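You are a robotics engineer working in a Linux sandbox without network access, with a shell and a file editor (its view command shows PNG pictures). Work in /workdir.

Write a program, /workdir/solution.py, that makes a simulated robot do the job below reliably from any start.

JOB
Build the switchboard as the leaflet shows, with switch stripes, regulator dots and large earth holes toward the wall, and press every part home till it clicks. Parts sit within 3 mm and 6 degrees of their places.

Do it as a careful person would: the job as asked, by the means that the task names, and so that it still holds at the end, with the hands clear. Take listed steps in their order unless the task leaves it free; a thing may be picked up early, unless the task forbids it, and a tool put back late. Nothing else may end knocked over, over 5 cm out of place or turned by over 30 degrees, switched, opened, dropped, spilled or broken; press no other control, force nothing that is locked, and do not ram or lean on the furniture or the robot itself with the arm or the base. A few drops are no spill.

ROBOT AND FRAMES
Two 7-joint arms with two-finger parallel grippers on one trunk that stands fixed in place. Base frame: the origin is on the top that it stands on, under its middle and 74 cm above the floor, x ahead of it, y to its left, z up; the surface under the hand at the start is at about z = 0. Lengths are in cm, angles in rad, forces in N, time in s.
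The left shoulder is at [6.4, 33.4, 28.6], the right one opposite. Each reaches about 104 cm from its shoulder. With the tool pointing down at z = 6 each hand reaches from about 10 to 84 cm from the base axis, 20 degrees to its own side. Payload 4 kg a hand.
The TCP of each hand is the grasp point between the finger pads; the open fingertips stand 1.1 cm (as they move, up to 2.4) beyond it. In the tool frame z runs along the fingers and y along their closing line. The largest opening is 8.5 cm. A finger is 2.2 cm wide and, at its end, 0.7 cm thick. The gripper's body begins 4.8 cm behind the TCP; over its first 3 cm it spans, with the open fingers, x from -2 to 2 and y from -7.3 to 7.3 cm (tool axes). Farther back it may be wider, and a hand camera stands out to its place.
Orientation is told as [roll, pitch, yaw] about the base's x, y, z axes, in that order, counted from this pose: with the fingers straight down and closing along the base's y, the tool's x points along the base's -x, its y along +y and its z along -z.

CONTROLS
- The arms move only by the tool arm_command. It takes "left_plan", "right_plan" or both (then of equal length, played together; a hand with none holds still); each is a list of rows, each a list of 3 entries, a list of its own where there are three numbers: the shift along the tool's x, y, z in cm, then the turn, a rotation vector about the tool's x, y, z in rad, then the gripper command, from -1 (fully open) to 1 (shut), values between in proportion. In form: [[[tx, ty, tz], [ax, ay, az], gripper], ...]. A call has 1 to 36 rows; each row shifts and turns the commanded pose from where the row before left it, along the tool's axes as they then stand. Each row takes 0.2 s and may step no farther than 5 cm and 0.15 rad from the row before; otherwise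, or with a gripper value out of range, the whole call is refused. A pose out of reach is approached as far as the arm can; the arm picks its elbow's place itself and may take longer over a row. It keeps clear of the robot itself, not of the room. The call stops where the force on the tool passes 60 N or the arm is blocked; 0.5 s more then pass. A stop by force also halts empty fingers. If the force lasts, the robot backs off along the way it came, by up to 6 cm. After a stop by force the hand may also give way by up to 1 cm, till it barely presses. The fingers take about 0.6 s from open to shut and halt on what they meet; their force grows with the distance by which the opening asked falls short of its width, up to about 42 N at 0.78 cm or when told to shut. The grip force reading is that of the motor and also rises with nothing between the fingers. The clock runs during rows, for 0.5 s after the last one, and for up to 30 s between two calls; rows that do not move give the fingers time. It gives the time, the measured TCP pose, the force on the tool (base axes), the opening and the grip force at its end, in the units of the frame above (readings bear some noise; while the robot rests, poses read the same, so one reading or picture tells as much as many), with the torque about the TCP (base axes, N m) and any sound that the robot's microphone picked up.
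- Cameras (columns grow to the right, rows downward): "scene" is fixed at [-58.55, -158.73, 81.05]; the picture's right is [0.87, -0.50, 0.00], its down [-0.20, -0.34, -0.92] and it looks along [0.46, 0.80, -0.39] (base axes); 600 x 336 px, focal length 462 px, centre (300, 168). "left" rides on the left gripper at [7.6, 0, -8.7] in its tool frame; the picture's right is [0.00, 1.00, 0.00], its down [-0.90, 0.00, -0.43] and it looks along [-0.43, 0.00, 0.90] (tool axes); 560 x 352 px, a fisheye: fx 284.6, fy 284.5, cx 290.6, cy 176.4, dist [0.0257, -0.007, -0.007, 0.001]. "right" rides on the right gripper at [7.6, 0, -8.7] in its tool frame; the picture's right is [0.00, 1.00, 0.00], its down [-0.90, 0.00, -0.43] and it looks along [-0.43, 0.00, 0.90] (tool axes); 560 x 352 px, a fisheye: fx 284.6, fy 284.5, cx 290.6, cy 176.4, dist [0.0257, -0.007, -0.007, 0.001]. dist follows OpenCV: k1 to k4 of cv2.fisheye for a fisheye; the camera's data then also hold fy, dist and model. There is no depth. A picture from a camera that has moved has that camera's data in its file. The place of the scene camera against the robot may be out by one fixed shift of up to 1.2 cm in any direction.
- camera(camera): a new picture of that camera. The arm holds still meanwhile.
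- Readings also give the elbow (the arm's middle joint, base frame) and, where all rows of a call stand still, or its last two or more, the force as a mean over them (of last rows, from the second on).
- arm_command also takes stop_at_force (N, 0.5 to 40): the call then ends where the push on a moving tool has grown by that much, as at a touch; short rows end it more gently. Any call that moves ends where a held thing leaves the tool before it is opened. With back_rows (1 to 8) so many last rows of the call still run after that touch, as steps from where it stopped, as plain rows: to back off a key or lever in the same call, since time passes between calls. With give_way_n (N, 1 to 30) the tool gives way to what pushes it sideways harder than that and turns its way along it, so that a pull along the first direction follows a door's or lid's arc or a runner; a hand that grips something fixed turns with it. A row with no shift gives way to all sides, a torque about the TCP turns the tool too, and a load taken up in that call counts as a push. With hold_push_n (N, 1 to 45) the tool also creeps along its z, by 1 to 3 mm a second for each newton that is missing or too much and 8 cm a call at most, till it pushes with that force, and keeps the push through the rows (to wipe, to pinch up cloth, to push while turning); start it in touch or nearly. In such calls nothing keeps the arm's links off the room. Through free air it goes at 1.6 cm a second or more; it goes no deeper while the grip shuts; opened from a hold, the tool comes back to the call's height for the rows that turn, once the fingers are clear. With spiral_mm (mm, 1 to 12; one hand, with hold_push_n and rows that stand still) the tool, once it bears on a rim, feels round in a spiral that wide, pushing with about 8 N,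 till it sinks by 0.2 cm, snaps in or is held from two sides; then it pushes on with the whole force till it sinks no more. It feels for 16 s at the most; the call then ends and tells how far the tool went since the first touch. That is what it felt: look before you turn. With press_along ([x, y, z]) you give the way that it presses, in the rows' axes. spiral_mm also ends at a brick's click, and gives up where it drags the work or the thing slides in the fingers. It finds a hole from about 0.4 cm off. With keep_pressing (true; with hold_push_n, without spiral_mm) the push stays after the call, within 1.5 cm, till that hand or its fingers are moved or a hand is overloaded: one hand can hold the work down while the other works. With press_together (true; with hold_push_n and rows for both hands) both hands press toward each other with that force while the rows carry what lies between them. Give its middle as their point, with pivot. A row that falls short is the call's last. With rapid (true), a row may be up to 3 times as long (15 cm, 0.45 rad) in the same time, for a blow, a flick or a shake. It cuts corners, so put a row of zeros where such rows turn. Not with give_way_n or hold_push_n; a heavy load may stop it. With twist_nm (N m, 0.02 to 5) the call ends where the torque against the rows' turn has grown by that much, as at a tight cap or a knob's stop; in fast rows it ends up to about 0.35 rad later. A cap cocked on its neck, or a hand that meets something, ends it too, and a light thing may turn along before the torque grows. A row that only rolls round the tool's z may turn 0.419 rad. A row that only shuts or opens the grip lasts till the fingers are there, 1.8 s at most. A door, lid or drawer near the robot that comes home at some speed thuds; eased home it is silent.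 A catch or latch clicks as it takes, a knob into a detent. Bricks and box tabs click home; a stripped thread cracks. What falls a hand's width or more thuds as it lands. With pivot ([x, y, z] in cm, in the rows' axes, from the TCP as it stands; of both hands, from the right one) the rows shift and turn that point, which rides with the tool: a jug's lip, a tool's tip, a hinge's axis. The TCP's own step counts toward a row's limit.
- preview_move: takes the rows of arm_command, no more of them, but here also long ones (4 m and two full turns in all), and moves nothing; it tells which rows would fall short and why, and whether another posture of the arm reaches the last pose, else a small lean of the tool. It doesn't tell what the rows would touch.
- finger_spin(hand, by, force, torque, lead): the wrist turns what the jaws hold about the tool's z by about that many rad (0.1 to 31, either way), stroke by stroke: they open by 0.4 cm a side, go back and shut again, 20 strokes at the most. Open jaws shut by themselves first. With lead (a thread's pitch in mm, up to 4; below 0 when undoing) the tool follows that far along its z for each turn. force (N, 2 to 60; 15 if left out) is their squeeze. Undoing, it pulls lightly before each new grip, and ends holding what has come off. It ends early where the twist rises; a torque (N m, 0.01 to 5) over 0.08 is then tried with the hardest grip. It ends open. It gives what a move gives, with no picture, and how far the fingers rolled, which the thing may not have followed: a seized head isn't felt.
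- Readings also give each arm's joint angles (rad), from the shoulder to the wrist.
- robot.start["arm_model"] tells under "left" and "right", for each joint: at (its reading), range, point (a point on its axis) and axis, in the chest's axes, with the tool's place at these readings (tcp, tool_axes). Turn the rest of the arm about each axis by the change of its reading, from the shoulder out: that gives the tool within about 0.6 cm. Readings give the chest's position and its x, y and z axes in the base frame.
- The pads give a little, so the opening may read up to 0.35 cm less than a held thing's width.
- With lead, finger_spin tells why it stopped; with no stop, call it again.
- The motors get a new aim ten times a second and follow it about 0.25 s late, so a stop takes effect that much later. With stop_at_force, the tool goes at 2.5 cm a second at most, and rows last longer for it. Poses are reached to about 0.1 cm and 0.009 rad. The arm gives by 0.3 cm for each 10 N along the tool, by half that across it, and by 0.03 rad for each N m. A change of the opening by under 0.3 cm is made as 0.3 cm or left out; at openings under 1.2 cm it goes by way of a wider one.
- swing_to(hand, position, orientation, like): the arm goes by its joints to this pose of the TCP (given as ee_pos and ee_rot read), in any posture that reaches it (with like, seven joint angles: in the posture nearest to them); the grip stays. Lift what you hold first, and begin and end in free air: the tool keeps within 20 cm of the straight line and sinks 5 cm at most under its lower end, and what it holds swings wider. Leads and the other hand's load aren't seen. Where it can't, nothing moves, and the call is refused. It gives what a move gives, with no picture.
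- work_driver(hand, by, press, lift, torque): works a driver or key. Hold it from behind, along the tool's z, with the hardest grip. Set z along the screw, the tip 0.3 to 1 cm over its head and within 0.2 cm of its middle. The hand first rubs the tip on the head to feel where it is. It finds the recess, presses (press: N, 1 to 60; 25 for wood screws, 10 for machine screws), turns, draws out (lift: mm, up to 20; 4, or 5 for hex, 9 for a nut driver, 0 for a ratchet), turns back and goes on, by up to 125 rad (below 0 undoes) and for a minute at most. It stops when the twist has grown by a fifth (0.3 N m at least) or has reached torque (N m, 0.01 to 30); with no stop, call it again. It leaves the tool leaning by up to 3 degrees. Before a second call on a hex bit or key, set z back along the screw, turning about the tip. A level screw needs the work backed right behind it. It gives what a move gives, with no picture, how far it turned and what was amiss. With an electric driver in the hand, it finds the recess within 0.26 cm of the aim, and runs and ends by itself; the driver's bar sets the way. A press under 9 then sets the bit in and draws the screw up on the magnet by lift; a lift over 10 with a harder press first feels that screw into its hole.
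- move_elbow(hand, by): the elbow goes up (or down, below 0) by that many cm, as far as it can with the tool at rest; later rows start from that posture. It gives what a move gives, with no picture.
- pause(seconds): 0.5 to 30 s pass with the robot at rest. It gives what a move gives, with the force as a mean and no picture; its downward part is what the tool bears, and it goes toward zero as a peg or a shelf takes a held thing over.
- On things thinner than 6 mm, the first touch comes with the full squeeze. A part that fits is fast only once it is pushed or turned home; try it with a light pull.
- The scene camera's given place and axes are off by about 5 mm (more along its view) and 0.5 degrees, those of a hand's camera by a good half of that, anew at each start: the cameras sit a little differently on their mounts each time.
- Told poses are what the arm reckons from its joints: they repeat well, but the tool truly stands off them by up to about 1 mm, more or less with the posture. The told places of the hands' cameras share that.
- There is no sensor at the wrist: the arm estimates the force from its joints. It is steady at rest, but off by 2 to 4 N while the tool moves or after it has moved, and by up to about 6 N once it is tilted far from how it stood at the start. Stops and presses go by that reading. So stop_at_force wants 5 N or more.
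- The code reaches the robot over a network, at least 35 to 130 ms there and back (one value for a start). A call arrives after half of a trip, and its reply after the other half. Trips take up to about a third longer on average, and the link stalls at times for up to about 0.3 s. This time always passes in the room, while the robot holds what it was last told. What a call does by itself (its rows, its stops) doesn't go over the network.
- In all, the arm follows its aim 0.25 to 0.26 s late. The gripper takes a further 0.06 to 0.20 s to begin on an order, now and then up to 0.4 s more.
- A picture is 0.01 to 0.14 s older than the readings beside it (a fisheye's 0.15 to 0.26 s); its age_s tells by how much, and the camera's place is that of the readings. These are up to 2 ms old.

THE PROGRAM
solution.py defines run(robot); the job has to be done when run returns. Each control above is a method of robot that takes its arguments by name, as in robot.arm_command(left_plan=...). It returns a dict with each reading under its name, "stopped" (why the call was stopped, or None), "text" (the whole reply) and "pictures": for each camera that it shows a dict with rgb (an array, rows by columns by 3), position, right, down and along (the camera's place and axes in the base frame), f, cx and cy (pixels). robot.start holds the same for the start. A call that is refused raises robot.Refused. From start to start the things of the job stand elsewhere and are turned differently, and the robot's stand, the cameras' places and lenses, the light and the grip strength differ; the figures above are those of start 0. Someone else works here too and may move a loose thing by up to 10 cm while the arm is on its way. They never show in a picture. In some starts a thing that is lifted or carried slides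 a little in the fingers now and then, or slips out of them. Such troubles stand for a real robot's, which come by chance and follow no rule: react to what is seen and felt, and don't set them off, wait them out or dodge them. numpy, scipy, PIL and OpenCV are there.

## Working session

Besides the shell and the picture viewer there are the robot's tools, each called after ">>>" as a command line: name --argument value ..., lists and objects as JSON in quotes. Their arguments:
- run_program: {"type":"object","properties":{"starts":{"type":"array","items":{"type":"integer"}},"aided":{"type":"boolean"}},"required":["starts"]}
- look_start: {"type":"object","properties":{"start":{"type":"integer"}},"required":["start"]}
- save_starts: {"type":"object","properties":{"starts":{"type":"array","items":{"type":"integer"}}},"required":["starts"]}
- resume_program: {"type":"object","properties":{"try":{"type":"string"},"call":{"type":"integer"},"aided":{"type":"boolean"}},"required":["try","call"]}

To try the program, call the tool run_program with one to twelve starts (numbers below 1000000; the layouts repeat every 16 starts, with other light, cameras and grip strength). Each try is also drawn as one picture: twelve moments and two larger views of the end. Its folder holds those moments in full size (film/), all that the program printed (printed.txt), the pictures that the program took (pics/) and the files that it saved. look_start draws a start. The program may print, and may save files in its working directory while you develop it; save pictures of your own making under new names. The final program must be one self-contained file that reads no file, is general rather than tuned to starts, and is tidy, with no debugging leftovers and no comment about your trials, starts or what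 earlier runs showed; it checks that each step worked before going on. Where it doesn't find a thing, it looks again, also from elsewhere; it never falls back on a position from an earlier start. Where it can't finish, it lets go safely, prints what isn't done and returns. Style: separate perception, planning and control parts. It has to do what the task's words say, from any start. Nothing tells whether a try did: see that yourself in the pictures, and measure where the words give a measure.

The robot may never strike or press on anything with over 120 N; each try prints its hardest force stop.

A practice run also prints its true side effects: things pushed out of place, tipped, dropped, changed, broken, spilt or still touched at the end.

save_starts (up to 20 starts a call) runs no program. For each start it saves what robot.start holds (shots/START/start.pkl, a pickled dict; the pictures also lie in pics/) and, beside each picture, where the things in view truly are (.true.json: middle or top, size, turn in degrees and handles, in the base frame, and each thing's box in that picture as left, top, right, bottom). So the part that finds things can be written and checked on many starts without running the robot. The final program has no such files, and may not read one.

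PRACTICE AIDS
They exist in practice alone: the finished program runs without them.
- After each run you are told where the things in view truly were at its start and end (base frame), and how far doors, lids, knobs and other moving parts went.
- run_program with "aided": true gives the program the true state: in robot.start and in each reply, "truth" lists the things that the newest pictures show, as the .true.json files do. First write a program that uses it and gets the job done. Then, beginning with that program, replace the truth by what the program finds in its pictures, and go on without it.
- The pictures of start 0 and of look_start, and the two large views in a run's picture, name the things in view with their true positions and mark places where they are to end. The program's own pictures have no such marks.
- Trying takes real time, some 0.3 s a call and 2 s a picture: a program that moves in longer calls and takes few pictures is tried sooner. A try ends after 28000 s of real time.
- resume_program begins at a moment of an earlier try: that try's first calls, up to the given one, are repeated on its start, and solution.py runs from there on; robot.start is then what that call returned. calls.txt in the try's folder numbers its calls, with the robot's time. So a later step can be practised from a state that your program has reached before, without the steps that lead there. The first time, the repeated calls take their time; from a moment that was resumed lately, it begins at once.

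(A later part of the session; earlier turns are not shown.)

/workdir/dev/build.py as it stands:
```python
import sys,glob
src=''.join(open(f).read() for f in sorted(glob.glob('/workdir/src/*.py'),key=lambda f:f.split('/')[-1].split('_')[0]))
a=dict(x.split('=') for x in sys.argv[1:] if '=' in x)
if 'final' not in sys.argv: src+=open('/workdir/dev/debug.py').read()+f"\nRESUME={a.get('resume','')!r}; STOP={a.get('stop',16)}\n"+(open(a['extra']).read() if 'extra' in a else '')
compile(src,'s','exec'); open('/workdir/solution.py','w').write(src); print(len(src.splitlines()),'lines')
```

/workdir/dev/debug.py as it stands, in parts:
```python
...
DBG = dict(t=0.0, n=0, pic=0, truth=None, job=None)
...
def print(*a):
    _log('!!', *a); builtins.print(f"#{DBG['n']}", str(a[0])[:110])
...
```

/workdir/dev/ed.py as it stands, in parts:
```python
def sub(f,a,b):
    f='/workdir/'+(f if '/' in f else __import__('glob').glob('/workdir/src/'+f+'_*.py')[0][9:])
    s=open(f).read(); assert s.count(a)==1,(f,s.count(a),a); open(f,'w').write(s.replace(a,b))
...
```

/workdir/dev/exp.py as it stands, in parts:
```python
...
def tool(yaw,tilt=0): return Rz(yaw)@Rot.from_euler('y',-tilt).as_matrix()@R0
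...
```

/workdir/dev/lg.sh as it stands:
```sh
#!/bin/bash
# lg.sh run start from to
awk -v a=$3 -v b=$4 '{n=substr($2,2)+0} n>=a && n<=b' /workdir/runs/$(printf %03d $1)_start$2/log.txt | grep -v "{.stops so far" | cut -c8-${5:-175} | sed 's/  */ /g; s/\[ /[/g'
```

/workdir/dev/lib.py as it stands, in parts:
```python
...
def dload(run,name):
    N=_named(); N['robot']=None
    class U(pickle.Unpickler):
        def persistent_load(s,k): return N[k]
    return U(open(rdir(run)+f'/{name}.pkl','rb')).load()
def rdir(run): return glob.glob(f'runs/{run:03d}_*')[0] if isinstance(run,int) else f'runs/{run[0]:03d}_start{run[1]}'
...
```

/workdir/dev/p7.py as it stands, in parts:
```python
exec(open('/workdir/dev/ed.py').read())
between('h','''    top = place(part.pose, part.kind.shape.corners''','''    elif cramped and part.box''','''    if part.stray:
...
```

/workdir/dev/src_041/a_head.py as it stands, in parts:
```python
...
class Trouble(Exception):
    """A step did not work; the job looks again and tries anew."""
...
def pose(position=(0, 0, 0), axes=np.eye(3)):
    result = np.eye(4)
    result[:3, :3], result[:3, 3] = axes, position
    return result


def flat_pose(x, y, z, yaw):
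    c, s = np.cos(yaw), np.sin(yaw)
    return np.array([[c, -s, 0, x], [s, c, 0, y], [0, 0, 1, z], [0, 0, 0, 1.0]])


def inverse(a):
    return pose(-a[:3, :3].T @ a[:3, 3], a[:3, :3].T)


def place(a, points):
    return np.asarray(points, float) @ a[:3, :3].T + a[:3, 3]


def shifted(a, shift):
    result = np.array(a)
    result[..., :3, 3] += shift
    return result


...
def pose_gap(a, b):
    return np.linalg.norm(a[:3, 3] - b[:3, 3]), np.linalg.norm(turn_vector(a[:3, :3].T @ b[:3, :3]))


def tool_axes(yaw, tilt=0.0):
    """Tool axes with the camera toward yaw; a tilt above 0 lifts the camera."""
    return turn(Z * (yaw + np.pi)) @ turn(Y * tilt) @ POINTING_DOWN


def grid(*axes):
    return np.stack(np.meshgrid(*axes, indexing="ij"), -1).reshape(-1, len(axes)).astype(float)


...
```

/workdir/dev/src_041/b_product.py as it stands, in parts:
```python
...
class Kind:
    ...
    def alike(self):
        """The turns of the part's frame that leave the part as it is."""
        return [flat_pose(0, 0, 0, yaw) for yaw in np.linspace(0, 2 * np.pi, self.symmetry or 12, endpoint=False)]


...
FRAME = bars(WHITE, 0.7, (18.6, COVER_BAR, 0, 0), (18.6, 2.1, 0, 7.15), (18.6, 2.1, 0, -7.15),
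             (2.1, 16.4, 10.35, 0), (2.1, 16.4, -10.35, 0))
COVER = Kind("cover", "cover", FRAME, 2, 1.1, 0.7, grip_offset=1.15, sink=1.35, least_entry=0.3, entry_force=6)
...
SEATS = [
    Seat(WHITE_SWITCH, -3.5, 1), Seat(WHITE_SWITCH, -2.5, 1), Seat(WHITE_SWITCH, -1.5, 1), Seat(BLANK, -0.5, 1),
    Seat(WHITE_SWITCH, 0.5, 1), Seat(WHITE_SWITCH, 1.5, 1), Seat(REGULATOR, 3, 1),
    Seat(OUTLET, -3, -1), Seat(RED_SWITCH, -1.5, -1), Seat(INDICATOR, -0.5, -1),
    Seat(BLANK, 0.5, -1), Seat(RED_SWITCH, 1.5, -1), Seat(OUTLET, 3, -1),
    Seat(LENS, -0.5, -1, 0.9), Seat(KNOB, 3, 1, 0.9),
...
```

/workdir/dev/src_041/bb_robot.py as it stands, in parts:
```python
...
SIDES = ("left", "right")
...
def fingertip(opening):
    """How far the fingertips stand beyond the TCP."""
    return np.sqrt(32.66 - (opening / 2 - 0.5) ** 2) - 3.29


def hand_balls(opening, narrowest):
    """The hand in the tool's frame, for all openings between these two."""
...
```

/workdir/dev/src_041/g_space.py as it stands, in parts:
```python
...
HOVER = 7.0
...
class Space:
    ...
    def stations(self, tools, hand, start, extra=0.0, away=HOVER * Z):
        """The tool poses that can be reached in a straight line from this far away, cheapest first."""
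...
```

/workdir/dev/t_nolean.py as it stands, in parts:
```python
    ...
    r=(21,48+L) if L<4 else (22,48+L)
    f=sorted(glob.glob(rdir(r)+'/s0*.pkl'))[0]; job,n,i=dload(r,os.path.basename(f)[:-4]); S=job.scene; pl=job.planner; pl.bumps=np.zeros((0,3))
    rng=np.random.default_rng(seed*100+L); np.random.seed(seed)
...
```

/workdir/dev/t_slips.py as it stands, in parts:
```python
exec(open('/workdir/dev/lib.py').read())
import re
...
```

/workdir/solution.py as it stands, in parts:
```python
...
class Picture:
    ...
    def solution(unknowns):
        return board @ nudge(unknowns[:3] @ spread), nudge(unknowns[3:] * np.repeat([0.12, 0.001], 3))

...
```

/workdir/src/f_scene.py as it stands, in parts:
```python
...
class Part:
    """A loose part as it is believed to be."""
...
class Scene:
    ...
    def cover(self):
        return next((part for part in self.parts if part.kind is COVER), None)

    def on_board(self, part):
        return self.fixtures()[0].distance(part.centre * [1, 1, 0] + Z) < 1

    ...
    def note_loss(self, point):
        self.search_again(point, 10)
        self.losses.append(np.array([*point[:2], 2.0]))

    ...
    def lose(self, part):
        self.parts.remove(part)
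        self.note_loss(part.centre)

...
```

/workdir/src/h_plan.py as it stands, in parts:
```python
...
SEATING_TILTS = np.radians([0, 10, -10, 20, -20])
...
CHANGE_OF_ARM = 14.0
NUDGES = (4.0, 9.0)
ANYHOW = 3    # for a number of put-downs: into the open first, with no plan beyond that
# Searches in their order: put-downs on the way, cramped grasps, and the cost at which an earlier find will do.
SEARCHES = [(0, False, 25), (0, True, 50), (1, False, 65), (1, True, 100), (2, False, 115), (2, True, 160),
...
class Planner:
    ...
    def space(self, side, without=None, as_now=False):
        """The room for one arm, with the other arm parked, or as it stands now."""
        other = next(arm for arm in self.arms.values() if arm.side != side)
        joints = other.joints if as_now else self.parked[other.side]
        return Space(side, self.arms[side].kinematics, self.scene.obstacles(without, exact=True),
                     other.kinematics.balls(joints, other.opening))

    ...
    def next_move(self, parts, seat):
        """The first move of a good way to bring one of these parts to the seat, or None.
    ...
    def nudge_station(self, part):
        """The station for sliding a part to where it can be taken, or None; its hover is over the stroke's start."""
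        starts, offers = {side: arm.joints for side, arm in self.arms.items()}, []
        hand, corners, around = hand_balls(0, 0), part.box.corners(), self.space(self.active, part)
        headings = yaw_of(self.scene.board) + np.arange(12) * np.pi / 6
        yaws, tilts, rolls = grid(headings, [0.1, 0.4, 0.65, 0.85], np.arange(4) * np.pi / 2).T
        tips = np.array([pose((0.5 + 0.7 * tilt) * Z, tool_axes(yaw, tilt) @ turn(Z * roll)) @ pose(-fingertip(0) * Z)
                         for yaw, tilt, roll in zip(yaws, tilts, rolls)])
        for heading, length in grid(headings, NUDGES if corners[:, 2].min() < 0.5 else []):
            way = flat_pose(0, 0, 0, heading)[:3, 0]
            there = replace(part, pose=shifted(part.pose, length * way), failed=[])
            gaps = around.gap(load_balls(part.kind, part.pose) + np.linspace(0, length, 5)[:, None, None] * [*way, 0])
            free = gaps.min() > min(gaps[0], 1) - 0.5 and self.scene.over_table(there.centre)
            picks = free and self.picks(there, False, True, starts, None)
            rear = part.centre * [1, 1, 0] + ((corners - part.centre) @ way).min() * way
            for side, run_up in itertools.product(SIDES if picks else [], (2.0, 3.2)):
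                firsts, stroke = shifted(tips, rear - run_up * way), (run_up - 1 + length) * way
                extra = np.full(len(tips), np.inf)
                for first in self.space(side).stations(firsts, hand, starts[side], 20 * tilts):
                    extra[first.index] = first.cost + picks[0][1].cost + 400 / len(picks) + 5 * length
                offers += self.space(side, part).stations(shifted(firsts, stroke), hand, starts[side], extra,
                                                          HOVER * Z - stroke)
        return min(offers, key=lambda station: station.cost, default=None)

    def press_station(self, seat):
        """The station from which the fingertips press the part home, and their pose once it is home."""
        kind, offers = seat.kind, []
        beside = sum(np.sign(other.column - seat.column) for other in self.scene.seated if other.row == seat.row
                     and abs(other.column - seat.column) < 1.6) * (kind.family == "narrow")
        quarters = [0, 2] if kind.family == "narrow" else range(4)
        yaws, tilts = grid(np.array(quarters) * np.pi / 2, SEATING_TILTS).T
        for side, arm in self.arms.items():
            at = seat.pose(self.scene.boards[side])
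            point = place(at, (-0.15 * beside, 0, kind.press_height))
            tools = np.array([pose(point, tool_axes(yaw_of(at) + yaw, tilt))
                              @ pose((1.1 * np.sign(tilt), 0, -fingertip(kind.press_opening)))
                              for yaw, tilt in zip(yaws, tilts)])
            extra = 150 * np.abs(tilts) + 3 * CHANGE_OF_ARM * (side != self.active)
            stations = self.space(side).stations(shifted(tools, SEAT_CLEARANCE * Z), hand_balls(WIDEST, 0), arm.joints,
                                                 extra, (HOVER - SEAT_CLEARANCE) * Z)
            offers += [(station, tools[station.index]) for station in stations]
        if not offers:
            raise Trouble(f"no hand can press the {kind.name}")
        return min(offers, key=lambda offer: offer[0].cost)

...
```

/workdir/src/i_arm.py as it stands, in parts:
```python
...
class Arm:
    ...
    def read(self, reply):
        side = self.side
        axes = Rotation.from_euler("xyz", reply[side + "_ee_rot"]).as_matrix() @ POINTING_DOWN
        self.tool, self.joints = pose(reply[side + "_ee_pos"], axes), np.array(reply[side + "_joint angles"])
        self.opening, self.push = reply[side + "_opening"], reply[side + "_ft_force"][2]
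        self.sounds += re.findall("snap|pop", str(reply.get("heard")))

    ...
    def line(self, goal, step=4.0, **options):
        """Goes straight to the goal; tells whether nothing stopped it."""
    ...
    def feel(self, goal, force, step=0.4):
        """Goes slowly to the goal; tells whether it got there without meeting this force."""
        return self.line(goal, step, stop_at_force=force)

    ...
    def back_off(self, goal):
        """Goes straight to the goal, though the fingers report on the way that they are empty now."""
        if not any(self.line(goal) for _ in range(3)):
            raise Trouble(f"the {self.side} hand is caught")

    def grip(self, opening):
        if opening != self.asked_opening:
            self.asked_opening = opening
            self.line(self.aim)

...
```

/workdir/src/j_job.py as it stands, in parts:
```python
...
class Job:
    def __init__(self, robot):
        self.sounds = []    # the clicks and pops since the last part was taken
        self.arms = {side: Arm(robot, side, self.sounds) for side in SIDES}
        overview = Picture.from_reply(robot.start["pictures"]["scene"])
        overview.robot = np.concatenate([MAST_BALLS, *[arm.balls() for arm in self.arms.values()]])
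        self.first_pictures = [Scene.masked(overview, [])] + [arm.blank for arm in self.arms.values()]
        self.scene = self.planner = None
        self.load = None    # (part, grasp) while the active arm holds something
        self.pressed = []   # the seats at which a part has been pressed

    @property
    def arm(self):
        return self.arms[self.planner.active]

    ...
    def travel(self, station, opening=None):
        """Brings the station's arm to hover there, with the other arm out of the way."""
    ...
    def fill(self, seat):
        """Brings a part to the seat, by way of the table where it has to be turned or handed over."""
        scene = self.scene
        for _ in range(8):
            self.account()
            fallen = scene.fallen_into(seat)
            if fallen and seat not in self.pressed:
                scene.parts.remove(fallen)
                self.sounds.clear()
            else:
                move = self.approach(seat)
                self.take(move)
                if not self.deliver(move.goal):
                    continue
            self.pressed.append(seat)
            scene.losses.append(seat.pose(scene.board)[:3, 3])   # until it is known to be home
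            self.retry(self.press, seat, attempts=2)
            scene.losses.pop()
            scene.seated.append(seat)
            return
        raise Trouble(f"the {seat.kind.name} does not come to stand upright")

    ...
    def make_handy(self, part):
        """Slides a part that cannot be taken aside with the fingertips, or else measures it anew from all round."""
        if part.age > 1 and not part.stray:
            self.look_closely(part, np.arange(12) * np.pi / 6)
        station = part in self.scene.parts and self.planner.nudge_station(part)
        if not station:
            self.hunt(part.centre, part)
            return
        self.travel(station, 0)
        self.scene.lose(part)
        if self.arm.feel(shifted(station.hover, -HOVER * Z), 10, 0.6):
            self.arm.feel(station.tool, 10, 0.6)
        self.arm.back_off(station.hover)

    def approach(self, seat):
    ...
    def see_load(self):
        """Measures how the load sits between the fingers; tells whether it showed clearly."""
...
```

View /workdir/v/a.png

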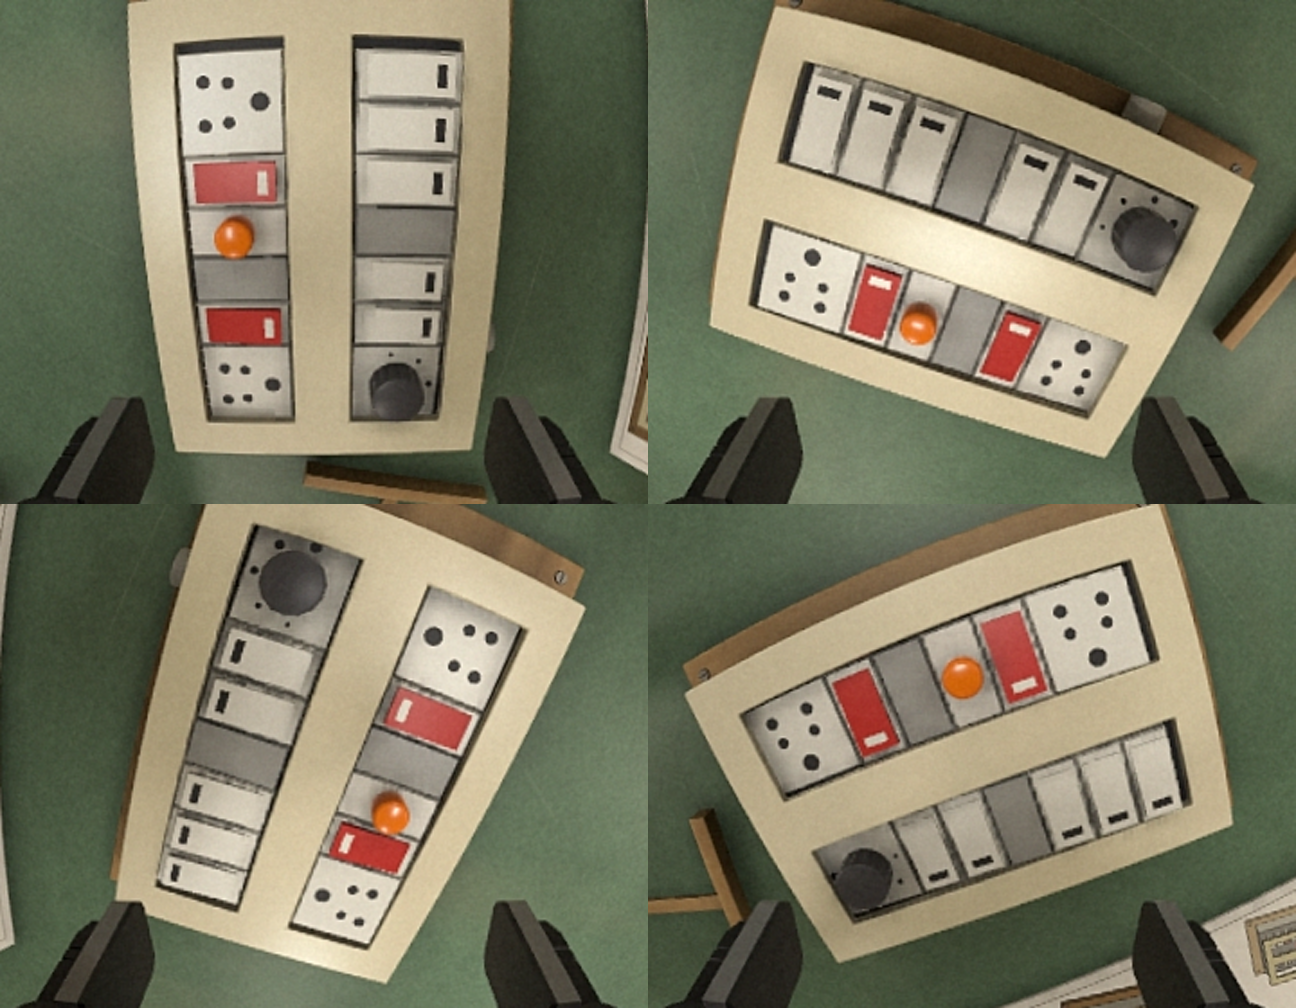

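```bash
cd /workdir && cat > /tmp/e2.py <<'EOF'
exec(open('/workdir/dev/ed.py').read())
sub('h','''        starts, offers = {side: arm.joints for side, arm in self.arms.items()}, []
        hand, corners''','''        if part.kind is COVER and self.scene.on_board(part):
            return self.shove_station(part)
        starts, offers = {side: arm.joints for side, arm in self.arms.items()}, []
        hand, corners''')
sub('h','''    def press_station(self, seat):
''','''    def shove_station(self, cover):
        """The same for the cover where it lies askew on the board: its rim is pushed in where it sticks out most."""
        offers = []
        for side, axis, sign, along in itertools.product(SIDES, (0, 1), (-1, 1), (-0.7, 0, 0.7)):
            home = self.scene.boards[side]
            at = min((cover.pose @ alike for alike in COVER.alike()), key=lambda at: pose_gap(at, home)[1])
            rim, inward = [*np.roll([sign, along], axis) * FRAME.high[:2], 0], -sign * home[:3, axis]
            excess = inward @ (place(home, rim) - place(at, rim))
            if excess < 0.1:
                continue
            tip = (place(at, rim) - (1.1 + RUN_UP) * inward) * [1, 1, 0] + (home[2, 3] + 0.25) * Z
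            yaws, tilts = grid(np.arctan2(inward[1], inward[0]) + np.array([0, np.pi]), SEATING_TILTS[:3]).T
            tools = np.array([pose(tip, tool_axes(yaw, tilt)) @ pose(-fingertip(0) * Z)
                              for yaw, tilt in zip(yaws, tilts)])
            extra = 150 * np.abs(tilts) + 30 * abs(along) - 300 * excess
            offers += [replace(station, tool=shifted(station.tool, (RUN_UP + excess) * inward))
                       for station in self.space(side).stations(tools, hand_balls(0, 0), self.arms[side].joints, extra)]
        return min(offers, key=lambda station: station.cost, default=None)

    def press_station(self, seat):
''')
sub('h','''NUDGES = (4.0, 9.0)
''','''NUDGES = (4.0, 9.0)
RUN_UP = 1.3
''')
sub('j','''        self.pressed = []   # the seats at which a part has been pressed
''','''        self.pressed = []   # the seats at which a part has been pressed as it lies now
''')
sub('j','''        self.sounds = []    # the clicks and pops since the last part was taken
''','''        self.sounds = []    # the clicks and pops since the last part was taken or fitted
''')
sub('j','''                scene.parts.remove(fallen)
                self.sounds.clear()
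''','''                scene.parts.remove(fallen)
''')
sub('j','''            scene.seated.append(seat)
''','''            scene.seated.append(seat)
            self.sounds.clear()
''')
sub('j','''        self.scene.lose(part)
        if self.arm.feel(shifted(station.hover, -HOVER * Z), 10, 0.6):
            self.arm.feel(station.tool, 10, 0.6)
''','''        self.scene.lose(part)
        self.pressed.clear()
        if self.arm.feel(shifted(station.hover, -HOVER * Z), 10, 0.6):
            self.arm.feel(station.tool, 10, 0.3)
''')
EOF
python /tmp/e2.py && sed -i '/job.arm.squeeze/d' dev/debug.py && sed -n '/^def hand_balls/,/^def /p' src/bb_robot.py && sed -n '/def fixtures/,/def obstacles/p' src/f_scene.py | head -40 && cat > dev/t_shove.py <<'EOF'
exec(open('/workdir/dev/lib.py').read())
np.random.seed(0)
for run in [(41,s) for s in (117,99,100,106,107,109,110,112,103)]+[(43,56),(43,79)]:
    f=sorted(glob.glob(rdir(run)+'/s0*.pkl'))[-1]; job,n,i=dload(run,f.split('/')[-1][:-4]); sc=job.scene; out=[]
    for du,dv,yaw,z in [(-.4,0,0,.43),(.5,0,0,.43),(0,.5,0,.5),(0,-.5,0,.5),(.3,.3,.05,.9),(2,-.6,-.04,.9)]:
        sc.parts=[Part(COVER,sc.board@flat_pose(du,dv,z,yaw),{COVER:0.},stray=True)]
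        mv=job.planner.next_move(sc.parts,SEATS[-1]); st=job.planner.nudge_station(sc.parts[0])
        out.append(('G' if mv else '-')+(' none' if st is None else f" {st.side[0]}{place(inverse(sc.board),st.tool[:3,3])[:2].round(1)}".replace('  ',' ')))
    print(run,' | '.join(out))
EOF
OMP_NUM_THREADS=1 python dev/t_shove.py
```

```text
def hand_balls(opening, narrowest):
    """The hand in the tool's frame, for all openings between these two."""
    inner, tip = opening / 2, fingertip(narrowest)
    half = [(x, inner + out, tip - back, 0) for x in (-1.1, 0, 1.1) for out, back in ((0, 0), (0.7, 0), (1.4, 0.6))]
    half += [(x, inner + 0.7, tip - back, 0.8) for x in (-0.45, 0.45) for back in (1.3, 2.4, 3.5)]
    half += [(0, inner + 1.2, tip - 5.5, 2.1), (0, inner / 2 + 3.4, -5.4, 2.1), (0, 5.4, -7.5, 2.2),
             (0, 2, -7, 2.3), (5.8, 2.6, -15.2, 2.6)]
    middle = [(8.1, 0, -9.9, 2.4), (5, 0, -11.5, 2.2), (-3.8, 0, -10.2, 2.6)]
    return np.concatenate([half, np.array(half) * [1, -1, 1, 1], middle, balls_along(Z * -12.5, Z * -31, 6, 4.4)])


def finger_boxes(tool, opening):
    def fixtures(self):
        top = -self.board[2, 3]
        return [Box.between(self.board, (-11.4, -8.2, top), (11.4, 8.2, 0)),
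                Box.between(self.board, (-14.2, -10.4, top), (14.2, 10.4, top + 1.3)),
                Box.between(self.board, (4.3, 8, top), (6.8, 11, top + 4.2))]

    def seated_boxes(self):
        return [seat.kind.shape.box(seat.pose(self.board)) for seat in self.seated]

    def obstacles(self, without=None, exact=False):
(41, 117) - l[-12.5  0. ] | - l[12.5 -0. ] | - l[0. 9.3] | - l[ 0. -9.3] | - l[7.9 9.3] | - l[12.5 4.7]
(41, 99) - r[-12.5  0. ] | - r[12.5 0. ] | - l[0. 9.2] | - r[ 0. -9.3] | - r[7.9 9.3] | - r[12.5 4.7]
(41, 100) - l[-12.5 -0. ] | - l[12.5 0. ] | - l[-0.  9.3] | - l[ 0. -9.3] | - l[7.9 9.3] | - l[12.5 4.7]
(41, 106) - r[-12.5  0. ] | - l[12.5 0. ] | - r[-8.  9.3] | - r[ 0. -9.3] | - l[12.5 -4.9] | - l[12.1 4.7]
(41, 107) - l[-12.4  0. ] | - r[12.5 -0. ] | - l[0. 9.2] | - r[ 0. -9.3] | - r[7.9 9.3] | - r[12.5 4.7]
(41, 109) - r[-12.5  0. ] | - r[12.5 0. ] | - l[-0.  9.2] | - r[ 0. -9.3] | - r[7.9 9.3] | - r[12.5 4.7]
(41, 110) - r[-12.5  0. ] | - r[12.5 0. ] | - r[-0.  9.3] | - r[ 0. -9.3] | - r[7.9 9.3] | - r[12.5 4.7]
(41, 112) - l[-12.4  0. ] | - r[12.5 0. ] | - l[0. 9.2] | - r[-8. -9.3] | - l[7.9 9.2] | - r[12.5 4.7]
(41, 103) - r[-12.5 -0. ] | - r[12.5 -0. ] | - r[0. 9.3] | - l[-0. -9.2] | - r[7.9 9.3] | - r[12.5 4.7]
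(43, 56) - l[-12.5 -0. ] | - r[12.4 -0. ] | - l[0. 9.3] | - r[-0. -9.2] | - l[7.9 9.3] | - r[12.5 4.7]
(43, 79) - r[-12.5 -0. ] | - r[12.5 0. ] | - r[0. 9.3] | - r[ 0. -9.3] | - r[7.9 9.3] | - r[12.5 4.7]
```

```bash
cd /workdir && python dev/build.py resume=/workdir/runs/043_start102/s0978.pkl && awk 'length>120' src/*.py
```

```text
2853 lines
```

>>> resume_program --try "043_start102" --call 978

```text
start 102: the program ran to its end; ended at 1718 s after 70 calls; force stops 0; side effects: none; picture: runs/044_start102/film.png
truly, at the start (base frame, cm): white switch module middle [64.7, 38.7, 1.1], turned 35.0 degrees; white switch module middle [54.6, 42.5, 1.1], turned 60.0 degrees; white switch module middle [71.9, 44.9, 1.1], turned 137.0 degrees; grey blank module middle [58.5, 49.2, 1.1], turned -177.0 degrees; white switch module middle [65.6, 58.7, 1.1], turned -118.0 degrees; white switch module middle [42.1, 45.2, 1.1], turned 87.0 degrees; regulator module middle [19.7, 36.7, 2.0], turned 46.0 degrees; outlet module middle [13.5, 17.4, 1.5], turned 123.0 degrees; red switch module middle [75.9, 37.6, 1.1], turned -149.0 degrees; indicator module middle [30.9, 31.2, 1.1], turned -48.0 degrees; grey blank module middle [49.7, 61.8, 1.1], turned -8.0 degrees; red switch module middle [57.6, 17.9, 1.1], turned -64.0 degrees; outlet module middle [8.5, 10.1, 1.5], turned -151.0 degrees; regulator grip middle [69.6, 52.9, 0.8], turned -52.0 degrees; orange lens middle [52.6, 55.8, 0.7], turned 87.0 degrees; switchboard cover middle [29.7, 3.1, 2.0], turned -148.0 degrees
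truly, at the end (base frame, cm): white switch module middle [51.1, 24.5, 4.9], turned -135.0 degrees; white switch module middle [54.3, 27.7, 4.9], turned -135.0 degrees; white switch module middle [78.2, 41.4, 1.5], turned -33.0 degrees; grey blank module middle [49.5, 22.9, 4.7], turned 45.0 degrees; white switch module middle [66.6, 45.6, 1.1], turned 166.0 degrees; white switch module middle [52.7, 26.1, 4.9], turned -135.0 degrees; regulator module middle [43.7, 17.2, 5.2], turned -135.0 degrees; outlet module middle [39.2, 23.2, 7.4], turned -142.0 degrees; red switch module middle [75.9, 37.4, 1.1], turned -148.0 degrees; indicator module middle [60.2, 44.0, 2.2], turned -87.0 degrees; grey blank module middle [51.0, 49.2, 1.1], turned -168.0 degrees; red switch module middle [60.0, 40.5, 1.1], turned -108.0 degrees; outlet module middle [57.9, 46.4, 2.2], turned -91.0 degrees; regulator grip middle [43.7, 17.2, 6.9], turned -39.0 degrees; orange lens middle [43.8, 28.7, 3.5], turned 60.0 degrees; switchboard cover middle [46.0, 24.7, 5.6], turned -135.0 degrees
#1012 Trying again, since the cover does not go into its place.
```

```bash
cd /workdir && bash dev/lg.sh 44 102 978 1060 150 | grep -v "view " | head -24; cat > dev/x_cover.py <<'EOF'
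_deliver = Job.deliver
def deliver(job, goal):
    if job.load[0].kind is COVER and not DBG.get('dropped'):
        DBG['dropped'] = True; arm = job.arm
        off = {110: (-0.5, 0, 0), 109: (0.5, 0.6, 0.05), 107: (0.1, -0.55, -0.02), 99: (1.6, 0.3, -0.04)}[int(RESUME.split('start')[1].split('/')[0])]
        job.travel(goal.station); job.see_load(); part, grasp = job.load
        b = job.scene.boards[arm.side]; tool = b @ flat_pose(off[0], off[1], 1.5, off[2]) @ inverse(b) @ goal.target @ inverse(grasp.hold)
        arm.line(shifted(tool, 4 * Z)); arm.feel(tool, 6, 0.5); arm.grip(grasp.width + 0.8); job.load = None
        arm.back_off(goal.station.hover); job.scene.note_loss(arm.tool[:3, 3]); raise Trouble('TEST: cover let go askew')
    return _deliver(job, goal)
Job.deliver = deliver
EOF
for s in 110 109 107 99; do ls runs/041_start$s/s0*.pkl | tail -1; done; python dev/build.py resume=/workdir/runs/041_start110/s0743.pkl extra=dev/x_cover.py
```

```text
#978 === seat 15 cover
#991 STRAY cover 4 views at [45.99 24.72 5.2 ]: (array([44.74, 23.22, 8.48]), 'tilt', 16, np.float64(1.15), '')
#991 survey 3 parts; spare {'white switch': 1, 'blank': 1} clutter []
#996 take l cover at [44.74 23.22 8.48] up 0.96 tilt 1 w 2.8/4.1 cost 14 doubt 0.0 -> seat 0 
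#1003 hold fit 0.73 d [-0. 0.06 0.06] rot [0.1 -0.2 -0. ] 
#1005 feel 10 STOP left [-0. -0.01 0.82] push 2.6
#1009 hold fit 0.51 d [-0.06 -0.06 -0.23] rot [1.8 -8.1 -0.4] 
#1011 feel 10 STOP left [0.06 0.02 1.35] push 1.6
#1012 !! Trying again, since the cover does not go into its place.
#1016 hold fit 0.48 d [-0.14 -0.05 0.09] rot [2.2 -16.8 -0.2] 
#1018 feel 6 STOP left [0.04 0.02 0.67] push -1.1
#1020 === seat 15 cover
#1020 survey 3 parts; spare {'white switch': 1, 'blank': 1} clutter []
#1024 take l cover at [62.69 69.07 0.3 ] up 1.00 tilt 0 w 2.8/4.1 cost 8 doubt 0.0 -> seat 0 
#1031 hold fit 0.72 d [-0. 0.03 -0.01] rot [0.1 -0.2 -0.2] 
#1034 feel 6 STOP left [-0.01 0. 0.08] push 0.0
#1040 feel 22 ok left [0.09 0.04 0.79] push 18.7
#1041 push 25.3 z 8.38
#1042 ~ arm_command {'heard': 'snap'}
#1042 push 29.5 z 8.3
#1046 seated True 
#1048 cpu 22
runs/041_start110/s0743.pkl
runs/041_start109/s0759.pkl
runs/041_start107/s0795.pkl
runs/041_start99/s0737.pkl
2864 lines
```

>>> resume_program --try "041_start110" --call 743

```text
start 110: the program ran to its end; ended at 1396 s after 61 calls; force stops 0; side effects: none; picture: runs/045_start110/film.png
truly, at the start (base frame, cm): white switch module middle [31.2, 19.1, 1.1], turned -87.0 degrees; white switch module middle [23.7, -39.7, 1.1], turned -77.0 degrees; white switch module middle [29.2, -4.6, 1.1], turned -128.0 degrees; grey blank module middle [23.8, 7.3, 1.1], turned 84.0 degrees; white switch module middle [20.9, -16.7, 1.1], turned -86.0 degrees; white switch module middle [11.2, 3.1, 1.1], turned -83.0 degrees; regulator module middle [51.2, -59.7, 2.0], turned 50.0 degrees; outlet module middle [57.7, -13.1, 1.5], turned -129.0 degrees; red switch module middle [32.0, 4.0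, 1.1], turned 49.0 degrees; indicator module middle [35.5, -37.0, 1.1], turned 110.0 degrees; grey blank module middle [17.4, 15.0, 1.1], turned 94.0 degrees; red switch module middle [20.3, -4.8, 1.1], turned -36.0 degrees; outlet module middle [52.6, -69.1, 1.5], turned 12.0 degrees; regulator grip middle [7.9, -17.3, 0.8], turned 23.0 degrees; orange lens middle [36.6, -8.4, 0.7], turned 151.0 degrees; switchboard cover middle [73.3, -47.8, 2.0], turned -30.0 degrees
truly, at the end (base frame, cm): white switch module middle [49.5, -22.9, 4.9], turned -45.0 degrees; white switch module middle [46.2, -19.7, 4.9], turned -45.0 degrees; white switch module middle [43.0, -16.4, 4.9], turned -45.0 degrees; grey blank module middle [47.8, -21.3, 4.7], turned 134.0 degrees; white switch module middle [44.6, -18.0, 4.9], turned -45.0 degrees; white switch module middle [51.1, -24.5, 4.9], turned -45.0 degrees; regulator module middle [53.5, -27.0, 5.2], turned -45.0 degrees; outlet module middle [38.4, -22.5, 4.7], turned -45.0 degrees; red switch module middle [40.9, -24.9, 5.0], turned -45.0 degrees; indicator module middle [42.5, -26.6, 5.0], turned 135.0 degrees; grey blank module middle [44.2, -28.2, 4.7], turned -45.0 degrees; red switch module middle [45.8, -29.8, 4.9], turned -45.0 degrees; outlet module middle [48.2, -32.3, 4.7], turned -45.0 degrees; regulator grip middle [53.5, -27.0, 6.9], turned 8.0 degrees; orange lens middle [42.5, -26.6, 6.8], turned 132.0 degrees; switchboard cover middle [46.0, -24.7, 5.6], turned 135.0 degrees
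#759 Trying again, since TEST: cover let go askew.
#778 Trying again, since no hand could take a cover.
```

```bash
cd /workdir && bash dev/lg.sh 45 110 755 860 170 | grep -v "view "; python dev/build.py resume=/workdir/runs/041_start109/s0759.pkl extra=dev/x_cover.py
```

```text
#755 hold fit 0.73 d [-0. -0.02 0.01] rot [-0.1 0.2 -0. ] 
#757 feel 6 ok left [-0.02 0.01 0.01] push -0.8
#759 !! Trying again, since TEST: cover let go askew.
#760 === seat 15 cover
#773 STRAY cover 4 views at [45.97 -24.73 5.2 ]: (array([45.63, -24.36, 5.99]), 'tilt', 2, np.float64(1.62), '')
#773 nudge [45.63 -24.36 5.99] ('right', np.float64(-138.1909641312802), array([1.26, -1.26, -7. ]), array([0., 0., -1.]))
#775 lose cover [45.63 -24.36 5.99]
#778 !! Trying again, since no hand could take a cover.
#779 === seat 15 cover
#792 STRAY cover 4 views at [45.97 -24.73 5.2 ]: (array([46.05, -24.78, 5.66]), 'tilt', 0, np.float64(1.08), '')
#796 feel 22 ok left [0.06 -0.03 0.83] push 19.9
#797 push 24.2 z 8.43
#798 ~ arm_command {'heard': 'snap'}
#798 push 30.2 z 8.37
#802 seated True 
#804 cpu 41
2864 lines
```

>>> resume_program --try "041_start109" --call 759

```text
start 109: the program ran to its end; ended at 1574 s after 122 calls; force stops 0; side effects: none; picture: runs/046_start109/film.png
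truly, at the start (base frame, cm): white switch module middle [23.8, -3.7, 1.1], turned -82.0 degrees; white switch module middle [30.9, -28.0, 1.1], turned -155.0 degrees; white switch module middle [30.3, 19.6, 1.1], turned 120.0 degrees; grey blank module middle [22.2, -24.6, 1.1], turned 157.0 degrees; white switch module middle [10.5, -11.5, 1.1], turned 0.0 degrees; white switch module middle [30.7, -11.9, 1.1], turned -87.0 degrees; regulator module middle [57.0, -60.2, 2.0], turned 66.0 degrees; outlet module middle [56.7, -48.8, 1.5], turned 105.0 degrees; red switch module middle [9.6, 0.3, 1.1], turned -117.0 degrees; indicator module middle [42.5, -40.5, 1.1], turned -89.0 degrees; grey blank module middle [52.8, -9.0, 1.1], turned 103.0 degrees; red switch module middle [40.1, 8.1, 1.1], turned -66.0 degrees; outlet module middle [73.9, -61.5, 1.5], turned -141.0 degrees; regulator grip middle [12.9, -28.0, 0.8], turned -3.0 degrees; orange lens middle [34.7, -4.3, 0.7], turned 130.0 degrees; switchboard cover middle [74.8, -40.0, 2.0], turned -40.0 degrees
truly, at the end (base frame, cm): white switch module middle [43.0, -16.4, 4.9], turned -45.0 degrees; white switch module middle [51.1, -24.5, 4.9], turned -45.0 degrees; white switch module middle [46.2, -19.6, 4.9], turned -45.0 degrees; grey blank module middle [47.8, -21.2, 4.7], turned 135.0 degrees; white switch module middle [49.5, -22.9, 4.9], turned -45.0 degrees; white switch module middle [44.6, -18.0, 4.9], turned -45.0 degrees; regulator module middle [53.5, -27.0, 5.2], turned -45.0 degrees; outlet module middle [38.4, -22.5, 4.8], turned -45.0 degrees; red switch module middle [45.8, -29.8, 4.9], turned -45.0 degrees; indicator module middle [42.5, -26.6, 5.0], turned -45.0 degrees; grey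 blank module middle [44.2, -28.2, 4.7], turned 135.0 degrees; red switch module middle [40.9, -24.9, 4.9], turned -45.0 degrees; outlet module middle [48.2, -32.3, 4.7], turned -45.0 degrees; regulator grip middle [53.5, -27.0, 6.9], turned -26.0 degrees; orange lens middle [42.5, -26.5, 6.9], turned 118.0 degrees; switchboard cover middle [46.0, -24.7, 5.6], turned 135.0 degrees
#776 Trying again, since TEST: cover let go askew.
#795 Trying again, since no hand could take a cover.
#823 Trying again, since the cover did not click home.
#838 Trying again, since the cover did not click home.
#856 Trying again, since no hand could take a cover.
```

```bash
cd /workdir && bash dev/lg.sh 46 109 775 900 170 | grep -v "view \|  push \|^#[0-9]* push"
```

```text
#776 !! Trying again, since TEST: cover let go askew.
#777 === seat 15 cover
#790 STRAY cover 4 views at [46. -24.78 5.2 ]: (array([46.65, -24.62, 6.57]), 'tilt', 0, np.float64(1.65), '')
#790 nudge [46.65 -24.62 6.57] ('right', np.float64(-276.52957311942333), array([-1.63, -1.63, -7. ]), array([0., 0., -1.]))
#792 lose cover [46.65 -24.62 6.57]
#795 !! Trying again, since no hand could take a cover.
#796 === seat 15 cover
#809 STRAY cover 4 views at [46. -24.78 5.2 ]: (array([46.16, -24.95, 6.04]), 'tilt', 3, np.float64(1.71), '')
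#813 feel 22 STOP left [0.02 0.06 1.28] push 4.0
#823 !! Trying again, since the cover did not click home.
#828 feel 22 STOP left [-0.01 -0.04 1.27] push 2.6
#838 !! Trying again, since the cover did not click home.
#839 === seat 15 cover
#851 STRAY cover 4 views at [46. -24.78 5.2 ]: (array([46.26, -24.96, 6.03]), 'tilt', 3, np.float64(1.62), '')
#851 nudge [46.26 -24.96 6.03] ('right', np.float64(-75.62955509800078), array([-1.12, 1.12, -7. ]), array([0., 0., -1.]))
#853 lose cover [46.26 -24.96 6.03]
#856 !! Trying again, since no hand could take a cover.
#857 === seat 15 cover
#870 STRAY cover 4 views at [46. -24.78 5.2 ]: (array([45.98, -24.76, 5.66]), 'tilt', 0, np.float64(1.16), '')
#874 feel 22 ok left [0.09 -0.02 0.82] push 18.3
#875 ~ arm_command {'heard': 'snap'}
#879 seated True 
#881 cpu 82
```

```bash
cd /workdir && python dev/build.py final && cp solution.py dev/solution_047.py && awk 'length>120' solution.py; python - <<'EOF'
import ast,re,collections
s=open('/workdir/solution.py').read(); t=ast.parse(s)
words=collections.Counter(re.findall(r'[A-Za-z_]\w*',s))
defs=[n.name for n in ast.walk(t) if isinstance(n,(ast.FunctionDef,ast.ClassDef))]+[x.id for n in t.body if isinstance(n,ast.Assign) for x in ast.walk(n.targets[0]) if isinstance(x,ast.Name)]+[a.asname or a.name for n in t.body if isinstance(n,(ast.Import,ast.ImportFrom)) for a in n.names]
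print('unused:',[d for d in defs if words[d]<2 and not d.startswith('__')])
print([l.strip()[:110] for l in s.split('\n') if re.search(r'open\(|pickle|truth|debug|DBG|TODO|trial|start \d|layout|earlier run',l)])
print([l.strip()[:100] for l in s.split('\n') if 'print(' in l])
EOF
diff dev/solution_041.py solution.py | grep -c '^[<>]'
```

```text
2738 lines
unused: ['run']
[]
['print(f"Trying again, since {trouble}.")', 'print(f"Stopped, since {trouble}.")', 'print("Not fitted: " + ", ".join(undone) if undone else "The switchboard is built.")']
37
```

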